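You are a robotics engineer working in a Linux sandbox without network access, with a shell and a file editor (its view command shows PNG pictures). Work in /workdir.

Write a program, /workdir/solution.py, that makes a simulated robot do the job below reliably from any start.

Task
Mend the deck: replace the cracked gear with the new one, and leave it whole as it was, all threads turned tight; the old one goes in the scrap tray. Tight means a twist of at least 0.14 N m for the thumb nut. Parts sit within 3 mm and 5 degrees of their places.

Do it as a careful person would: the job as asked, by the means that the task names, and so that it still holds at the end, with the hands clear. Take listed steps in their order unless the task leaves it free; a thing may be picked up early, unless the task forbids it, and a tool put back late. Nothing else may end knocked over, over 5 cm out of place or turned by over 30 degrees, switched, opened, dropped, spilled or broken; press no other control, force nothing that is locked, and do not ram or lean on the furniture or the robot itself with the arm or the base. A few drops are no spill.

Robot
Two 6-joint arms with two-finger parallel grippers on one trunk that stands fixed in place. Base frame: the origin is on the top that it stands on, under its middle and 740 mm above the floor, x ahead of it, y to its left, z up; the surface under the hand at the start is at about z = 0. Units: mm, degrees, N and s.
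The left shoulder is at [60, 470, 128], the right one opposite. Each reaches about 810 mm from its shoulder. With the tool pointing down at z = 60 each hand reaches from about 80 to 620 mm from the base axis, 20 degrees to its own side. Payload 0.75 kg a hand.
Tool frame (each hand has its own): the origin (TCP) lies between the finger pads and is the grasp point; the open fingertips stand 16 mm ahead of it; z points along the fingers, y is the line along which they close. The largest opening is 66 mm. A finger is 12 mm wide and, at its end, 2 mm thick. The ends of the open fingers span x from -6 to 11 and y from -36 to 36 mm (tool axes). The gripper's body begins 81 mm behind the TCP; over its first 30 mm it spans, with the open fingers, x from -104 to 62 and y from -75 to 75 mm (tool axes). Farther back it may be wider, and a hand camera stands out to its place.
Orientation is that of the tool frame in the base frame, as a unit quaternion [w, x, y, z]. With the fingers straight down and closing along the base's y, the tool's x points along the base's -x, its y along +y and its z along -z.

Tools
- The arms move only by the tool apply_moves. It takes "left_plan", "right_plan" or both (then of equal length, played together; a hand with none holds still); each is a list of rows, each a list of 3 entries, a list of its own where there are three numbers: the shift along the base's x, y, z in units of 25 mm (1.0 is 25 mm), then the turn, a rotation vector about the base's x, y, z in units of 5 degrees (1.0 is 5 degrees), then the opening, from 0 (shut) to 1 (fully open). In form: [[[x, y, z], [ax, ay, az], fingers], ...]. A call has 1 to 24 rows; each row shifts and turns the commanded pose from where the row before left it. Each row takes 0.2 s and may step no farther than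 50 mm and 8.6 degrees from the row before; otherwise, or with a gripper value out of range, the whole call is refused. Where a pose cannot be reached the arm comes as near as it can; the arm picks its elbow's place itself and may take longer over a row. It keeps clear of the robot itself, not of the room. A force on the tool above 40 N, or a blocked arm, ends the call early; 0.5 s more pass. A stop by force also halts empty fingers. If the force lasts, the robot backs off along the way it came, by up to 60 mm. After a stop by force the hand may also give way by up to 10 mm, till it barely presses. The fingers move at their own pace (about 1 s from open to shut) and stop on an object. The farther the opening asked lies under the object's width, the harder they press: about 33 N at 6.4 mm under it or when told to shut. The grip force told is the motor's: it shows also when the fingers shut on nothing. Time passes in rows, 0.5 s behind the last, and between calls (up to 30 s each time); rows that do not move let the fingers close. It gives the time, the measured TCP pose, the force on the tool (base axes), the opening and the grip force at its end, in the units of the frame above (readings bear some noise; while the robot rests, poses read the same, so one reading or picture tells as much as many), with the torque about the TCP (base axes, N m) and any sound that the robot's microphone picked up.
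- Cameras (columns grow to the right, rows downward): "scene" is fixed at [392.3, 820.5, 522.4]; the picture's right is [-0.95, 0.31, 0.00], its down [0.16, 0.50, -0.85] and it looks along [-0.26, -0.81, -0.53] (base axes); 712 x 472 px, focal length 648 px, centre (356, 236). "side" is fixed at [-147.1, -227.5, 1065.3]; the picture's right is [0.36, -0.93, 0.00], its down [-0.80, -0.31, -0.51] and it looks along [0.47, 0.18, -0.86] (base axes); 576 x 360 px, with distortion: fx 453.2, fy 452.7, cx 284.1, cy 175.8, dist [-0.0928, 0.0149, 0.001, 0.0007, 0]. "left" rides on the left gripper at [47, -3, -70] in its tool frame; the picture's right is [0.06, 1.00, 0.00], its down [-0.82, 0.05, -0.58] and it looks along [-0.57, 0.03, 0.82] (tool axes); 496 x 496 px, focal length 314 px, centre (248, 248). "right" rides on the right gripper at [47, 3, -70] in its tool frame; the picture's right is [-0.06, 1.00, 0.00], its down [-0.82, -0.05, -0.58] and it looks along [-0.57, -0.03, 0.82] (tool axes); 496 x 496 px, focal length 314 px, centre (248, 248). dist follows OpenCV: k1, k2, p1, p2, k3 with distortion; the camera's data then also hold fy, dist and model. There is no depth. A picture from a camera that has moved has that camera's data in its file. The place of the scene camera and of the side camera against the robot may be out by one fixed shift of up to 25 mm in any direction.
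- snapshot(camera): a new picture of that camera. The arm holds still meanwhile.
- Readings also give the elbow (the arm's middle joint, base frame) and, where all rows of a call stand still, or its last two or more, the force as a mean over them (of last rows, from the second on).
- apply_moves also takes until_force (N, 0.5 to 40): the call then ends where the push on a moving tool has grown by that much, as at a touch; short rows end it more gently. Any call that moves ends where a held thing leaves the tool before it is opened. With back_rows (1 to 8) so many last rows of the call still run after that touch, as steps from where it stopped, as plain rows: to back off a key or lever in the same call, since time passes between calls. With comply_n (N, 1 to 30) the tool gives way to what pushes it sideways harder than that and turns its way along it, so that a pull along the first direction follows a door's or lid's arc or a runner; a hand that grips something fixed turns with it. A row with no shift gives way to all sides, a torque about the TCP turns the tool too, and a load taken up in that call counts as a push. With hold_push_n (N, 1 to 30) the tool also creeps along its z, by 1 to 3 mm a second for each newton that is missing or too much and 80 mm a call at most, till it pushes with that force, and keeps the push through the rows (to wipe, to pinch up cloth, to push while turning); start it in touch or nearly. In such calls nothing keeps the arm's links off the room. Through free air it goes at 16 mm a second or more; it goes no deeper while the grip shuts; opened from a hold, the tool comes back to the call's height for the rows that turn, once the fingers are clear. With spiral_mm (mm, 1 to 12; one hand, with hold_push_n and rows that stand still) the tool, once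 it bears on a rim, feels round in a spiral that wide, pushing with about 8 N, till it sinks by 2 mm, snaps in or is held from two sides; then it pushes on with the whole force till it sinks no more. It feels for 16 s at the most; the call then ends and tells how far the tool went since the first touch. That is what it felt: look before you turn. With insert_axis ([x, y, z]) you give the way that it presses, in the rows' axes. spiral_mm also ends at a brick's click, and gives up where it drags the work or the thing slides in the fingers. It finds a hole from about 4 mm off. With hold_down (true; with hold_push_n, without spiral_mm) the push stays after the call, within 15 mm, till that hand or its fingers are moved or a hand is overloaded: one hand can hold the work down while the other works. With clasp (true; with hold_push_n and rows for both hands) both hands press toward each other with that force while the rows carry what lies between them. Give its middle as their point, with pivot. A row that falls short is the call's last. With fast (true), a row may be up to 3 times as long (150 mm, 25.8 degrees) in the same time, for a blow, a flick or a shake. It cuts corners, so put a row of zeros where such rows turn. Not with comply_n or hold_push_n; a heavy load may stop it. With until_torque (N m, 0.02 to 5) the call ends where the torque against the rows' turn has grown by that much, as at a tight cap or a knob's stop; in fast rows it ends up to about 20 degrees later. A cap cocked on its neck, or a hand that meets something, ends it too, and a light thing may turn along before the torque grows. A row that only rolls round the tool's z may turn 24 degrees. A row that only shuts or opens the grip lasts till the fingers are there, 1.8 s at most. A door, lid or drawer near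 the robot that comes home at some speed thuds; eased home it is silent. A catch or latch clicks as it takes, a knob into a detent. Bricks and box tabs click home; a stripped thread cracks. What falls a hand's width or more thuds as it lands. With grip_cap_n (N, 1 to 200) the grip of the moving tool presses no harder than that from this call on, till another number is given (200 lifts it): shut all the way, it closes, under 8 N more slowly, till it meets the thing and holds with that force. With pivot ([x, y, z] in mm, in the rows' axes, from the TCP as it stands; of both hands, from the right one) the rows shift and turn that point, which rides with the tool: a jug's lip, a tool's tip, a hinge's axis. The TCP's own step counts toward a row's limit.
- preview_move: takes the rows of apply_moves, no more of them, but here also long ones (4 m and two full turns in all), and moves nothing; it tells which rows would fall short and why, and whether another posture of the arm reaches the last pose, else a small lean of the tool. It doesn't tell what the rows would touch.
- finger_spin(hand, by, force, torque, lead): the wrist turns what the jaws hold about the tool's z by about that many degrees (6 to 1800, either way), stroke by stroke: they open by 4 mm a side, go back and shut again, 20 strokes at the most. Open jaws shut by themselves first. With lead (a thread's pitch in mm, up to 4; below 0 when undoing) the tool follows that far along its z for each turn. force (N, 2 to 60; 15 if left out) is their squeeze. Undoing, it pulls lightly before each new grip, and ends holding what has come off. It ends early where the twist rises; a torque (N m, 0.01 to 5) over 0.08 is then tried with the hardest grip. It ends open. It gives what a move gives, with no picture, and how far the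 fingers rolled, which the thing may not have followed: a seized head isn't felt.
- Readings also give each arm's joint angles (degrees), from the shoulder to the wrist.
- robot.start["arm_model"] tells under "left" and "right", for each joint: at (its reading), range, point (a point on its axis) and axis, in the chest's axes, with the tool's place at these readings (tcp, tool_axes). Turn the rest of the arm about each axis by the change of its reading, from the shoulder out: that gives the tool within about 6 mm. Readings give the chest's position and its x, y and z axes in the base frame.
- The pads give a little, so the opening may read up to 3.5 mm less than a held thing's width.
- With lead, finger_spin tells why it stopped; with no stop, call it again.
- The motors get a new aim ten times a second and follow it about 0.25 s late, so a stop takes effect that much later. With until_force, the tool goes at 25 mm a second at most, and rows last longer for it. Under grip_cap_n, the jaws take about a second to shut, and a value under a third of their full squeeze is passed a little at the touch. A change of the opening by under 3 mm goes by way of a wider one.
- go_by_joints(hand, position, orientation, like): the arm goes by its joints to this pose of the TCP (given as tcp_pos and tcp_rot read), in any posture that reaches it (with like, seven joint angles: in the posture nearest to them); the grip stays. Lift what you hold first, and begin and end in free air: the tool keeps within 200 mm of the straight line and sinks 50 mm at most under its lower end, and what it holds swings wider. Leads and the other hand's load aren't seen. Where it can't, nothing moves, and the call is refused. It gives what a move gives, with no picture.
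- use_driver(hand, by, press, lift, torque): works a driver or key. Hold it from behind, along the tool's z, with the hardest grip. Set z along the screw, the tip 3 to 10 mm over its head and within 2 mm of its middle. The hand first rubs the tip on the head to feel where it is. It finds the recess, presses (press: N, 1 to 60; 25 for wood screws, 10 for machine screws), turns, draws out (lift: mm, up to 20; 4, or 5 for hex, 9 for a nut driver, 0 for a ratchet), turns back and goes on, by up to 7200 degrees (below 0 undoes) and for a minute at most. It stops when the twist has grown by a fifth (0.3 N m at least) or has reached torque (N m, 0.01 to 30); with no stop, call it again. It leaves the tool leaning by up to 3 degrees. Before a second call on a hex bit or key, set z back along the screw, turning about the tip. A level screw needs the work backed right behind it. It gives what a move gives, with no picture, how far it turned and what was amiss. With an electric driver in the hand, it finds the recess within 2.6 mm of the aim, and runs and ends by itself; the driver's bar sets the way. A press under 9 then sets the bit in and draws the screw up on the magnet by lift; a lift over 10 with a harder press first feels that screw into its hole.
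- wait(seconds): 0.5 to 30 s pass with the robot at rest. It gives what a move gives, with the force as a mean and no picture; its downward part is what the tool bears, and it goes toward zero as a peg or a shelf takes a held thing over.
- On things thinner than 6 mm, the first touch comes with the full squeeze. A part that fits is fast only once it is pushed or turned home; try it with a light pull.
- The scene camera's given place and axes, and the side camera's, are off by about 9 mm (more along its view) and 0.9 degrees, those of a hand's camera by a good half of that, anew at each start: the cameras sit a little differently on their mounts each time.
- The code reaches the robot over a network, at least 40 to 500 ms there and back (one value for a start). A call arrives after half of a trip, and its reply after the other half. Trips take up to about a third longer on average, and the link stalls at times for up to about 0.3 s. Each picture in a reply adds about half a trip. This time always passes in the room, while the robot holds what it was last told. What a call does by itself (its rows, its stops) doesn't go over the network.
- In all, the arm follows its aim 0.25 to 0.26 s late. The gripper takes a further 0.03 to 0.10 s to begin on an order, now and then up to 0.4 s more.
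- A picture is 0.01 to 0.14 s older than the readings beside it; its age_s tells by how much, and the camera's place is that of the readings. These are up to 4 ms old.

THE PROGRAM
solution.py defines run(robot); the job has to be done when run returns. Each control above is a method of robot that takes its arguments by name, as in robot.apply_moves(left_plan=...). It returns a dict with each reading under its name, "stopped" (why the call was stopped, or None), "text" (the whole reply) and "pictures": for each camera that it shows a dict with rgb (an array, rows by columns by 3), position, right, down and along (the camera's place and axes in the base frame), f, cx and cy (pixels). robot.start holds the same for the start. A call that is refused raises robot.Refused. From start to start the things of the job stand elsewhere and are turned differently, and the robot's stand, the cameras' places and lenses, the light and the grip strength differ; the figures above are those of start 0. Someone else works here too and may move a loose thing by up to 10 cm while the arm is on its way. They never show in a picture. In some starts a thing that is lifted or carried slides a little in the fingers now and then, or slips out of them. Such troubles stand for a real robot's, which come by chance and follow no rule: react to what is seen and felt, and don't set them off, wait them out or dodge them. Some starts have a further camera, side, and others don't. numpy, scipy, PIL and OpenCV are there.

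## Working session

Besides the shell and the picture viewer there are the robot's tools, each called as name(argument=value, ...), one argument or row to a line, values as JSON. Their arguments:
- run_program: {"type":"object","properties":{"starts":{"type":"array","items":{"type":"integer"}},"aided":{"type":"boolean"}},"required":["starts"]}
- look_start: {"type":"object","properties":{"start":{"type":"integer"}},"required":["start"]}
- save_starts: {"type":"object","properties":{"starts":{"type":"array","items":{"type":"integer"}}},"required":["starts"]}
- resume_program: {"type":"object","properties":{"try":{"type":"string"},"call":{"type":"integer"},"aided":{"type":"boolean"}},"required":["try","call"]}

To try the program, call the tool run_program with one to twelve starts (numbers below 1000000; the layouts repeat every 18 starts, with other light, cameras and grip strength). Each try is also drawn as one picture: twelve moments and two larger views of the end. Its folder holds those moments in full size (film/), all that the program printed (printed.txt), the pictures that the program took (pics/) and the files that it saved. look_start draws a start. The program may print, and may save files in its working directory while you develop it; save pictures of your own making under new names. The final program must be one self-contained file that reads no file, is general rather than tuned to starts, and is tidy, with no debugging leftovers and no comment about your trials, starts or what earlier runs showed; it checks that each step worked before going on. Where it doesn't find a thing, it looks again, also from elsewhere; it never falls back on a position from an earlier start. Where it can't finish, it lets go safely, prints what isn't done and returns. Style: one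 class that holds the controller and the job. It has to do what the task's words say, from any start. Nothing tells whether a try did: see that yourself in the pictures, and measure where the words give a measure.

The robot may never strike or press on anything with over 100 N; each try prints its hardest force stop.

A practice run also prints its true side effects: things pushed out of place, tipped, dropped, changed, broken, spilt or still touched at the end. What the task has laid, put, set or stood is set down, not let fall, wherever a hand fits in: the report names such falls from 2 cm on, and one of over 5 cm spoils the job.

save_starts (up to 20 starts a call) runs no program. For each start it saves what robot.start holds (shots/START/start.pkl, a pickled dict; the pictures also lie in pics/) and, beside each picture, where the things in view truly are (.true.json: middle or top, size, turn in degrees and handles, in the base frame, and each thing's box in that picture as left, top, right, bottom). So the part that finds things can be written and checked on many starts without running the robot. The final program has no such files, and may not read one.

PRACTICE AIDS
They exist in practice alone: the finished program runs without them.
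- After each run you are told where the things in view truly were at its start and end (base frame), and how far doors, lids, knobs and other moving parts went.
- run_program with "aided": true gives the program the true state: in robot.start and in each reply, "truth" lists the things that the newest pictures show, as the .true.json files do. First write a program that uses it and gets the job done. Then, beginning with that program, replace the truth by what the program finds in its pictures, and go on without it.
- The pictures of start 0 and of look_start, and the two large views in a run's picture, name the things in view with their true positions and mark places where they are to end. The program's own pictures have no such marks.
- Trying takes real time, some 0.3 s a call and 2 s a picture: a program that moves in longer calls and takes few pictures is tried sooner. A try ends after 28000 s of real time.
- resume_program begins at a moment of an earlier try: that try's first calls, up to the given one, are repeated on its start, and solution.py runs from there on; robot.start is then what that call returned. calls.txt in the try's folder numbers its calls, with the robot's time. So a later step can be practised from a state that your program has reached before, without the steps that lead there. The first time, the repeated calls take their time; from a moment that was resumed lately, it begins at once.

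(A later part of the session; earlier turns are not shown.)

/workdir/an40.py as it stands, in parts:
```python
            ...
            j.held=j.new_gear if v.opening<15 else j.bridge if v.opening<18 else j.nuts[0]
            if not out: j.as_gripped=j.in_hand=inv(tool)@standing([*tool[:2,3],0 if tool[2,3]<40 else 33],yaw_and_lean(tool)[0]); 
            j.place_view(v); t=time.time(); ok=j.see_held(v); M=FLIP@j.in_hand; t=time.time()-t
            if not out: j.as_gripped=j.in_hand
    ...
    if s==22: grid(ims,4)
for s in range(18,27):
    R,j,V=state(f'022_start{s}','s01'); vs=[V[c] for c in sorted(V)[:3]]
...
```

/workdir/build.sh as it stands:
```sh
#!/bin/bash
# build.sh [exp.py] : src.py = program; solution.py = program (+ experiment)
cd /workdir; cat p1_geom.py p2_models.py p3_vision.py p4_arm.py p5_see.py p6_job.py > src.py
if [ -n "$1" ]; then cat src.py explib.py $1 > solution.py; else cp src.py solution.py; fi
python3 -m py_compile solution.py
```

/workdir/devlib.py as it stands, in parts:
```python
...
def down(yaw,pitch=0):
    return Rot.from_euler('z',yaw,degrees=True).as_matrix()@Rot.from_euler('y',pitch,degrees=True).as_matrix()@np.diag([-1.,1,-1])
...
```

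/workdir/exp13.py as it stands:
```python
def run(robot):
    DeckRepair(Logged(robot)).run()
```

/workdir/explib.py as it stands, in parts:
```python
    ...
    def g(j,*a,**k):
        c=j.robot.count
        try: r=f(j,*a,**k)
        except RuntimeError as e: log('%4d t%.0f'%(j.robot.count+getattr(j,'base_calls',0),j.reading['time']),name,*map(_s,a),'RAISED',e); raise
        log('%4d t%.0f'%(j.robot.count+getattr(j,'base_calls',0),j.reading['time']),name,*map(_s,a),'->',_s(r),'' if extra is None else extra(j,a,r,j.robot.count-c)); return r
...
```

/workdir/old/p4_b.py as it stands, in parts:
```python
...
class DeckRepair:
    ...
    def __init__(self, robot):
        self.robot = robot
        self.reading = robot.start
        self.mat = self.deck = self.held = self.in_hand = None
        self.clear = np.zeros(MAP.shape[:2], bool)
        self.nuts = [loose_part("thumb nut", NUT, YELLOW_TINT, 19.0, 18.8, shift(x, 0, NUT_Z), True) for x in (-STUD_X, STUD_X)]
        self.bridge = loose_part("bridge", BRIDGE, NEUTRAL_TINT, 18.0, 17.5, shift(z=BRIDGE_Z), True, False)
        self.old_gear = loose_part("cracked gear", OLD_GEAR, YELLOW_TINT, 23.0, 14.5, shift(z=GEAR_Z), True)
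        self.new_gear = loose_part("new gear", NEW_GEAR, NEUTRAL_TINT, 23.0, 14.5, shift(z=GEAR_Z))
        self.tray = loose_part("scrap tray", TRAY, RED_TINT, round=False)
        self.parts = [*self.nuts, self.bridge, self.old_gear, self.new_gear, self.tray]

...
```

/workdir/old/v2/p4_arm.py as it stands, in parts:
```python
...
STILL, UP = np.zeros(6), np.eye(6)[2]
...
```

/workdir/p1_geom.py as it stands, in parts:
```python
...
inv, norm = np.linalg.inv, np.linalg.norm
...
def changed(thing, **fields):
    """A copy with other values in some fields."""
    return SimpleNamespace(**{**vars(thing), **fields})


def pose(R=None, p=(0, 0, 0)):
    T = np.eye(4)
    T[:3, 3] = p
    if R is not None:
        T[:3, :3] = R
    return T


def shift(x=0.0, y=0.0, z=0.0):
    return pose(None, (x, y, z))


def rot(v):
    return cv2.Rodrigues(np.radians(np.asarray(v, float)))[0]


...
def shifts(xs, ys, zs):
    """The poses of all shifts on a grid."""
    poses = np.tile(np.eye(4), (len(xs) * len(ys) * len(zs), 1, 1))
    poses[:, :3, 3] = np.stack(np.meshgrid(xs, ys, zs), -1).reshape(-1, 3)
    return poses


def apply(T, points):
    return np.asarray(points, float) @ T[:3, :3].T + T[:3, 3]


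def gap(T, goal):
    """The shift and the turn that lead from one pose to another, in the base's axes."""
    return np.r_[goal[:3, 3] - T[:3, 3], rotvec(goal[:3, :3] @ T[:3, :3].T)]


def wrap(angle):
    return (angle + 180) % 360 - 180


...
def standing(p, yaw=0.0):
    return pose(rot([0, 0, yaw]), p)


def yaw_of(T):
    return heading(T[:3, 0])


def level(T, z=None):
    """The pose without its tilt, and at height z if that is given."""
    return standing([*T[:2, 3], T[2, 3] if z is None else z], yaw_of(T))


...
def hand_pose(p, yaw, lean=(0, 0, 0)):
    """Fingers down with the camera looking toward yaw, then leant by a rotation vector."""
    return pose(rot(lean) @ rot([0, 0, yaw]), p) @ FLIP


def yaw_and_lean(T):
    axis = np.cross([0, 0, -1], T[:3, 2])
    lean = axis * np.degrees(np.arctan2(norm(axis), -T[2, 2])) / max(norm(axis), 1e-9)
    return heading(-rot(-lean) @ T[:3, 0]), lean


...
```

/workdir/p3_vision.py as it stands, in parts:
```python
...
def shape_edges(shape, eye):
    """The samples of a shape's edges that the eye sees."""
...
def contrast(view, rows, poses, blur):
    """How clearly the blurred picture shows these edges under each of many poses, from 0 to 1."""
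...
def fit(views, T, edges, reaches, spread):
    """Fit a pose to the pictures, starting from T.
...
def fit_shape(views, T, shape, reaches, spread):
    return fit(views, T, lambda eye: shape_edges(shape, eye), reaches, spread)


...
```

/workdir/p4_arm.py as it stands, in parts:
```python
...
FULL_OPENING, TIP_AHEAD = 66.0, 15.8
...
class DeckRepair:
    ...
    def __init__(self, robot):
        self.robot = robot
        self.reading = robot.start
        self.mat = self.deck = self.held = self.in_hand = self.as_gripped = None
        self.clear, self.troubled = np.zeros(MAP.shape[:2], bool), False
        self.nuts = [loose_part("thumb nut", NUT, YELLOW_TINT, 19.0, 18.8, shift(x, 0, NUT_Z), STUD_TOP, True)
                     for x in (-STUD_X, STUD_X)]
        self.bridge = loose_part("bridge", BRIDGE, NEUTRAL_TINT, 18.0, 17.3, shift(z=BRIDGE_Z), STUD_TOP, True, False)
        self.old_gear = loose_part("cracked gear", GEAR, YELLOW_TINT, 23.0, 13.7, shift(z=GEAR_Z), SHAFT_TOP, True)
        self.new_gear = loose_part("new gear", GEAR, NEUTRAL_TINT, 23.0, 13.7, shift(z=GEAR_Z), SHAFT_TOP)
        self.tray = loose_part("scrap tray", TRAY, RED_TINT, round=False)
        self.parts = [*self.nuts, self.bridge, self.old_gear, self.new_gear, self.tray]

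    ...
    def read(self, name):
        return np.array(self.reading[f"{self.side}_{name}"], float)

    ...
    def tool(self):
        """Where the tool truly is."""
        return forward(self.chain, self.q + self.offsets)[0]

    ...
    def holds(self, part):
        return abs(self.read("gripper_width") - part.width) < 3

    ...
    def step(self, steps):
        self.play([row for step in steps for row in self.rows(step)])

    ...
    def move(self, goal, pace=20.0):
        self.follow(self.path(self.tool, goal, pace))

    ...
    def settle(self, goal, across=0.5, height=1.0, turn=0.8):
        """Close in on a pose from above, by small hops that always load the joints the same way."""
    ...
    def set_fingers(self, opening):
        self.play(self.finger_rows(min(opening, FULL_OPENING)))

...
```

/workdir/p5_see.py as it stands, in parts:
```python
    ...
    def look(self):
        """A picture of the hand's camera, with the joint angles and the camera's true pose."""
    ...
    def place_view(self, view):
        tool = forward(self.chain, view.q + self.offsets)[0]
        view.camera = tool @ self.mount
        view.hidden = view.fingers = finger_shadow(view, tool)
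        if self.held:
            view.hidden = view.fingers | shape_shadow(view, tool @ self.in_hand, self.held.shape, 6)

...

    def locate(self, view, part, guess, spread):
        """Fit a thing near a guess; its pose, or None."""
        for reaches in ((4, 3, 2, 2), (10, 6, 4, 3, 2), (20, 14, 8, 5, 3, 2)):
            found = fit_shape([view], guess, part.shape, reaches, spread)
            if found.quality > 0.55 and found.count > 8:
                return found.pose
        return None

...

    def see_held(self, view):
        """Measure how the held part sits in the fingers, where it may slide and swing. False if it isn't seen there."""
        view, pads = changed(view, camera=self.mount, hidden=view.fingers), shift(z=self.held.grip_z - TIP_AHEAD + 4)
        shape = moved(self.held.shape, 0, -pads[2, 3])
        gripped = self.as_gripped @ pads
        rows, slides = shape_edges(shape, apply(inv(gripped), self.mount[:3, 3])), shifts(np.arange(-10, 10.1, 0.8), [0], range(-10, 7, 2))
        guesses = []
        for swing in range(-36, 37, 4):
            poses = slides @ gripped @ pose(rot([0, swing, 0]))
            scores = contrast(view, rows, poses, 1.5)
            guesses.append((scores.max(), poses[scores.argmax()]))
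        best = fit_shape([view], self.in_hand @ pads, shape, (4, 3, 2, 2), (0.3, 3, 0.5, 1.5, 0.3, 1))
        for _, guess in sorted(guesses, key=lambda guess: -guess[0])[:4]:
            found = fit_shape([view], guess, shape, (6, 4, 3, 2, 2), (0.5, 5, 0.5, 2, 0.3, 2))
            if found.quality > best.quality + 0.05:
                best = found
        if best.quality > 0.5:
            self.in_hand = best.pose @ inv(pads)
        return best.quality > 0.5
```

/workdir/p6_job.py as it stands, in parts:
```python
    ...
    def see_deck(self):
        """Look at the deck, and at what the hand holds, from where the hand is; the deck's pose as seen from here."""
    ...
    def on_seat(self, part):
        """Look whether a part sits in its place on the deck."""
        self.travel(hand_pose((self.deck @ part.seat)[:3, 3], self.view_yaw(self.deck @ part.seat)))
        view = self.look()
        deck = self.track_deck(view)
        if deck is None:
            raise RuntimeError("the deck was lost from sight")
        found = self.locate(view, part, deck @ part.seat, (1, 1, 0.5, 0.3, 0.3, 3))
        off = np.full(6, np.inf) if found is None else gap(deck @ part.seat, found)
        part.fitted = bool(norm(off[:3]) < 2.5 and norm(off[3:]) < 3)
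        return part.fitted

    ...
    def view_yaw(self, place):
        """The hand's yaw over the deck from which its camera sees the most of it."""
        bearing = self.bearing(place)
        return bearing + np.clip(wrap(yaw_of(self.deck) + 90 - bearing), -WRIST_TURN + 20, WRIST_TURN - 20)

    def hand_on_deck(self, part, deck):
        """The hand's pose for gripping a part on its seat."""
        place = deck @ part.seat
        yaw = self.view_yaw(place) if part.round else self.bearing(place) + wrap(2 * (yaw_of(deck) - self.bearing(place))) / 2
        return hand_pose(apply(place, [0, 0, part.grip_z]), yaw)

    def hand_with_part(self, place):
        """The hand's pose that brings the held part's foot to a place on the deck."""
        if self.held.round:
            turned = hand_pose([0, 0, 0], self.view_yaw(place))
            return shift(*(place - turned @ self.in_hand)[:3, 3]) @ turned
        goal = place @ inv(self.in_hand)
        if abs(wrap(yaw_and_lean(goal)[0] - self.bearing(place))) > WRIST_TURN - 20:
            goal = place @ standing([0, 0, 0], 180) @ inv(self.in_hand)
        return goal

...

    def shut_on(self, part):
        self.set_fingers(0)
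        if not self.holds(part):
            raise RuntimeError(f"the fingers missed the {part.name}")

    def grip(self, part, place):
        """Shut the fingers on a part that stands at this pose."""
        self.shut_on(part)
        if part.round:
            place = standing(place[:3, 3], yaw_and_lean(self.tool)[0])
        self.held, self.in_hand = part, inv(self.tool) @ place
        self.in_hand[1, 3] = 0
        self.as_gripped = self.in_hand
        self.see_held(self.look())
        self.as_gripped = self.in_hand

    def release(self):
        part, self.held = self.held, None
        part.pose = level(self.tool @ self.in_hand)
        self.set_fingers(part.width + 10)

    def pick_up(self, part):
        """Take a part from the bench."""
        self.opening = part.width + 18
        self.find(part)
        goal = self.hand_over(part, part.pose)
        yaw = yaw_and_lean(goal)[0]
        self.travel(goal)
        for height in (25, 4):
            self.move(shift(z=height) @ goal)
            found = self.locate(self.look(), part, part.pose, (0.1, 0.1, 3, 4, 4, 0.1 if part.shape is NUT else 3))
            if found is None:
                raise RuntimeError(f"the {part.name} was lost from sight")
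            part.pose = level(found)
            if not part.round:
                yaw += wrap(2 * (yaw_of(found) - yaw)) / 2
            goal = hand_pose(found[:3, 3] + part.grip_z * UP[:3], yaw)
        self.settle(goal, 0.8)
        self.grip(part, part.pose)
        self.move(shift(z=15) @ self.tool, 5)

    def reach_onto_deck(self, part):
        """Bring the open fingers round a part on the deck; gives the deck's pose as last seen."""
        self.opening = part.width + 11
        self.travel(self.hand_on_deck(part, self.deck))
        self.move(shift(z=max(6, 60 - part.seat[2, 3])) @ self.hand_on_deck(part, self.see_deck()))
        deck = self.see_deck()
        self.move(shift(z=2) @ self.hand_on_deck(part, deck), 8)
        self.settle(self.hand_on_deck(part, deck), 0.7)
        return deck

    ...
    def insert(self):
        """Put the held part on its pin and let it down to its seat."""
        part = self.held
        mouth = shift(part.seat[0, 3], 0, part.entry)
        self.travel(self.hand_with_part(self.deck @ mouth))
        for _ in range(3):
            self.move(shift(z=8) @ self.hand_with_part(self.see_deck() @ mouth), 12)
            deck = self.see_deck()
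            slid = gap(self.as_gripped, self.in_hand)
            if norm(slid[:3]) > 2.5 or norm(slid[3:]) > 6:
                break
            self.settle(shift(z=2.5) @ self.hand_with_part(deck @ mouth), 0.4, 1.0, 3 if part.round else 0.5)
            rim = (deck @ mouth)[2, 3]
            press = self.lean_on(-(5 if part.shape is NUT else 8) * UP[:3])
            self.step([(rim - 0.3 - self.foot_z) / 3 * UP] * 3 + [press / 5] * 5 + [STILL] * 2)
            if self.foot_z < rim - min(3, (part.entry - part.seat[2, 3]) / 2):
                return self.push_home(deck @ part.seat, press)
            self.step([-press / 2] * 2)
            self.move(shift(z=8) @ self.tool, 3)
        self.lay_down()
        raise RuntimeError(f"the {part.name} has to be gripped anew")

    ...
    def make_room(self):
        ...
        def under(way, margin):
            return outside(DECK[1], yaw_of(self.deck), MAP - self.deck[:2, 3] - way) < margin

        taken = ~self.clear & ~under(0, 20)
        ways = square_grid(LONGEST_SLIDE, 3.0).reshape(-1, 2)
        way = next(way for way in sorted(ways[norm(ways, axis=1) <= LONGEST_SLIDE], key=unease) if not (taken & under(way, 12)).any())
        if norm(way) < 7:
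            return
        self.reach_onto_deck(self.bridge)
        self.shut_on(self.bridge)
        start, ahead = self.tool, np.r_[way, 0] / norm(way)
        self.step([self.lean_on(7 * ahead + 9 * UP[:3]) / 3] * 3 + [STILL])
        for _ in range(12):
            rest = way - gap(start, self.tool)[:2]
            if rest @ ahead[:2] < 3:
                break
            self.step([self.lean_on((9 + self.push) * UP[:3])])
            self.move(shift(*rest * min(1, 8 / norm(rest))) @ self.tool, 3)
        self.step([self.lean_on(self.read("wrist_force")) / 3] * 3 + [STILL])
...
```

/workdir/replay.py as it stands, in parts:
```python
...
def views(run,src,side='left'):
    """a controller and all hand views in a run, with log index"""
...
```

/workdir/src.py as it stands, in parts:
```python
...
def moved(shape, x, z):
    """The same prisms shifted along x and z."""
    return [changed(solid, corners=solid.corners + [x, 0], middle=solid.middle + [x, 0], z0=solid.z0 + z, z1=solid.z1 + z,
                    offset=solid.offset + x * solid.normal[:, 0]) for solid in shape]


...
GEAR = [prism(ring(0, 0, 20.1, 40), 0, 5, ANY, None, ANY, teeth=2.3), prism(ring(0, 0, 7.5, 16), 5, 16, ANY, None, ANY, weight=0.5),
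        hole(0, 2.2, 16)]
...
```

View /tmp/m.png

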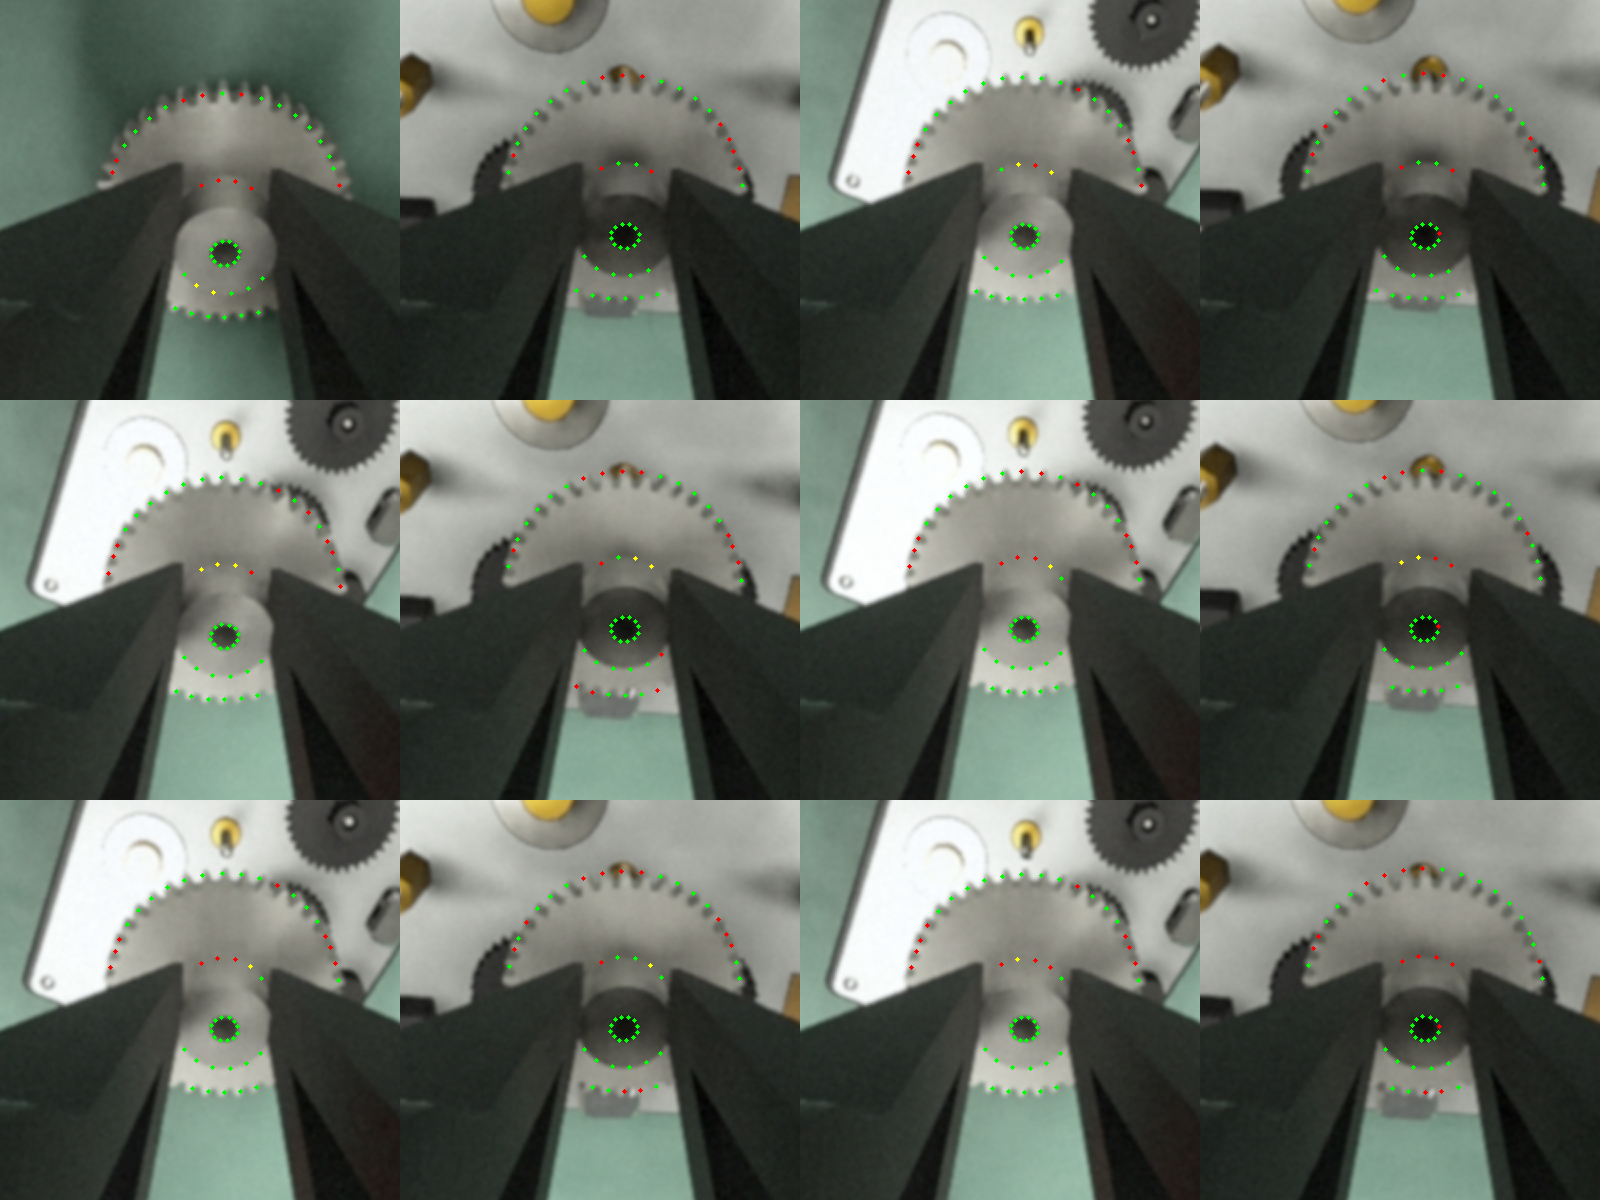

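```bash
cd /workdir
python3 - <<'E'
s=open('p5_see.py').read()
a=s.index("    def see_held")
s=s[:a]+'''    def see_held(self, view):
        """Measure how the held part sits in the fingers, where it may slide and swing. False if it isn't seen there."""
        view, pads = changed(view, camera=self.mount, hidden=view.fingers), shift(z=self.held.grip_z - TIP_AHEAD + 4)
        shape, last = moved(self.held.shape, 0, -pads[2, 3]), self.in_hand @ pads
        rows = shape_edges(shape, apply(inv(last), self.mount[:3, 3]))

        def guess(xs, swing):
            poses = shifts(xs, [0], np.arange(-5, 10, 0.5 if len(xs) == 1 else 2)) @ last @ pose(rot([0, swing, 0]))
            scores = contrast(view, rows, poses, 1.5)
            return scores.max(), poses[scores.argmax()]

        # Teeth tell little of a gear's distance, so a gear is first taken to have slid straight down.
        best = fit_shape([view], guess([0], 0)[1], shape, (4, 3, 2, 2), (0.3, 2, 0.5, 0.06 if self.held.shape is GEAR else 2, 0.3, 3))
        if best.quality < 0.8:
            for _, start in sorted((guess(np.arange(-8, 8.1, 0.8), swing) for swing in range(-28, 29, 4)), key=lambda g: -g[0])[:4]:
                found = fit_shape([view], start, shape, (6, 4, 3, 2, 2), (0.5, 3, 0.5, 2, 0.3, 1))
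                if found.quality > max(best.quality + 0.15, 0.65):
                    best = found
        if best.quality > 0.45:
            self.in_hand = best.pose @ inv(pads)
        return best.quality > 0.45
'''
open('p5_see.py','w').write(s)
s=open('p4_arm.py').read()
s=s.replace("self.mat = self.deck = self.held = self.in_hand = self.as_gripped = None","self.mat = self.deck = self.held = self.in_hand = None")
s=s.replace("YELLOW_TINT, 19.0, 18.8","YELLOW_TINT, 16.5, 18.8").replace("NEUTRAL_TINT, 18.0, 17.3","NEUTRAL_TINT, 16.5, 17.3").replace("_TINT, 23.0, 13.7","_TINT, 21.5, 13.7")
open('p4_arm.py','w').write(s)
s=open('p6_job.py').read()
a=s.index("    def grip(self"); b=s.index("    def release")
s=s[:a]+'''    def grip(self, part, place):
        """From just above, sink round a part that stands at this pose and shut the fingers on it."""
        self.step([(apply(place, [0, 0, part.grip_z]) - self.tool[:3, 3])[2] / 2 * UP] * 2)
        self.set_fingers(0)
        if not self.holds(part):
            raise RuntimeError(f"the fingers missed the {part.name}")
        if part.round:
            place = standing(place[:3, 3], yaw_and_lean(self.tool)[0])
        self.held, self.in_hand = part, inv(self.tool) @ place
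        self.in_hand[1, 3] = 0

'''+s[b:]
a=s.index("    def shut_on"); b=s.index("    def grip(self")
s=s[:a]+s[b:]
a=s.index("        for height in (25, 4):"); b=s.index("        self.grip(part, part.pose)")
s=s[:a]+'''        views = []
        for height in (40, 8):
            self.move(shift(z=height) @ goal)
            views.append(self.look())
            found = self.locate(views, part, part.pose, (0.1, 0.1, 3, 4, 4, 0.5))
            if found is None:
                raise RuntimeError(f"the {part.name} was lost from sight")
            part.pose = level(found)
            if not part.round:
                yaw += wrap(2 * (yaw_of(found) - yaw)) / 2
            goal = hand_pose(found[:3, 3] + part.grip_z * UP[:3], yaw)
        self.settle(shift(z=4) @ goal, 1.0, 1.5, 1.5)
'''+s[b:]
s=s.replace('''        self.move(shift(z=max(6, 60 - part.seat[2, 3])) @ self.hand_on_deck(part, self.see_deck()))
        deck = self.see_deck()
        self.move(shift(z=2) @ self.hand_on_deck(part, deck), 8)
        self.settle(self.hand_on_deck(part, deck), 0.7)
''','''        self.move(shift(z=max(8, 62 - part.seat[2, 3])) @ self.hand_on_deck(part, self.see_deck()))
        deck = self.see_deck()
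        self.move(shift(z=5) @ self.hand_on_deck(part, deck), 8)
        self.settle(shift(z=3) @ self.hand_on_deck(part, deck), 0.7, 1.5)
''')
s=s.replace('''        self.reach_onto_deck(self.bridge)
        self.shut_on(self.bridge)
''','''        self.grip(self.bridge, self.reach_onto_deck(self.bridge) @ self.bridge.seat)
        self.held = None
''')
s=s.replace('''            slid = gap(self.as_gripped, self.in_hand)
            if norm(slid[:3]) > 2.5 or norm(slid[3:]) > 6:
                break
''','''            if norm(yaw_and_lean(self.hand_with_part(deck @ mouth))[1]) > 20:
                break
''')
a=s.index("        if self.held.round:\n            turned"); b=s.index("        goal = place @ inv(self.in_hand)\n")
s=s[:a]+'''        if self.held.round:
            return standing(place[:3, 3], self.view_yaw(place)) @ inv(self.in_hand)
'''+s[b:]
s=s.replace("self.locate(view, part, deck @ part.seat","self.locate([view], part, deck @ part.seat")
open('p6_job.py','w').write(s)
s=open('p5_see.py').read()
s=s.replace("def locate(self, view, part, guess, spread):","def locate(self, views, part, guess, spread):").replace("found = fit_shape([view], guess, part.shape, reaches, spread)","found = fit_shape(views, guess, part.shape, reaches, spread)")
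open('p5_see.py','w').write(s)
E
./build.sh exp13.py; sed -i 's/j.as_gripped=j.in_hand=/j.in_hand=/; /if not out: j.as_gripped/d' an40.py; python3 - <<'E'
s=open('/workdir/an40.py').read()
s=s[:s.index('for s in range(18,27)')]
s=s.replace("            j.place_view(v); t=","            if not out and tool[2,3]>40: out.append('');continue\n            j.place_view(v); t=")
open('/workdir/an40.py','w').write(s)
E
python3 an40.py
```

```text
22 new gear 0.17s 179:4.2,-26.3/-2 q73  182:0.3,-26.1/1 q79  186:0.3,-26.0/1 q70  188:0.3,-26.2/1 q77  192:0.3,-26.1/1 q64  194:0.2,-28.5/1 q70  198:0.3,-28.4/1 q67  200:0.2,-28.5/1 q73  204:0.3,-28.5/1 q69  206:0.2,-28.6/1 q70  210:0.3,-28.4/1 q69  212:0.1,-28.6/2 q67
23 new gear 0.17s 249:-0.3,-21.1/1 q62  252:-0.3,-21.1/1 q76  254:-0.3,-21.2/1 q64
23 bridge 0.04s 277:0.2,-16.8/0 q94  280:0.2,-16.9/0 q94  282:0.2,-16.8/0 q94
23 thumb nut 0.02s 309:2.3,-20.1/0 q96  312:3.1,-20.2/-1 q100  314:3.3,-20.3/-1 q100  321:2.6,-20.2/-0 q100  323:2.9,-20.5/-1 q100  330:2.4,-20.5/-0 q98  332:2.6,-20.6/-1 q98
19 new gear 0.19s   157:-0.1,-27.7/1 q68  163:-0.2,-27.7/1 q69  169:-0.2,-27.6/1 q68  175:-0.2,-29.5/1 q71  181:-0.2,-29.7/1 q71  187:-0.3,-29.7/1 q65  193:-0.3,-29.6/1 q71  199:-0.3,-29.6/1 q69  205:-0.3,-29.6/1 q62  211:-0.2,-29.5/1 q73  217:-0.3,-29.5/1 q69  223:-0.3,-29.5/1 q67  229:-0.3,-29.7/1 q71
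21 new gear 0.20s   163:-0.3,-26.8/2 q73  169:-0.3,-25.9/2 q75  175:-0.4,-25.9/2 q68  181:-0.4,-25.0/2 q70  187:-0.4,-24.5/2 q71  193:-0.5,-24.5/3 q63  199:-0.5,-24.4/2 q73  205:-0.5,-24.3/3 q69  211:-0.6,-24.4/3 q65  217:-0.6,-24.2/3 q74  223:-0.6,-24.2/3 q71
25 new gear 0.20s   169:-0.2,-23.8/1 q78  179:-0.2,-23.8/1 q71  189:-0.3,-23.8/1 q77  199:-0.3,-23.7/1 q73  209:-0.3,-23.6/1 q81  221:-0.3,-23.7/1 q77  231:-0.3,-23.6/1 q78  241:-0.3,-23.4/1 q83  251:-0.3,-23.4/1 q82  261:-0.3,-23.4/1 q73  271:-0.3,-23.3/1 q80  283:-0.4,-23.3/2 q78  293:-0.3,-23.2/1 q76
```

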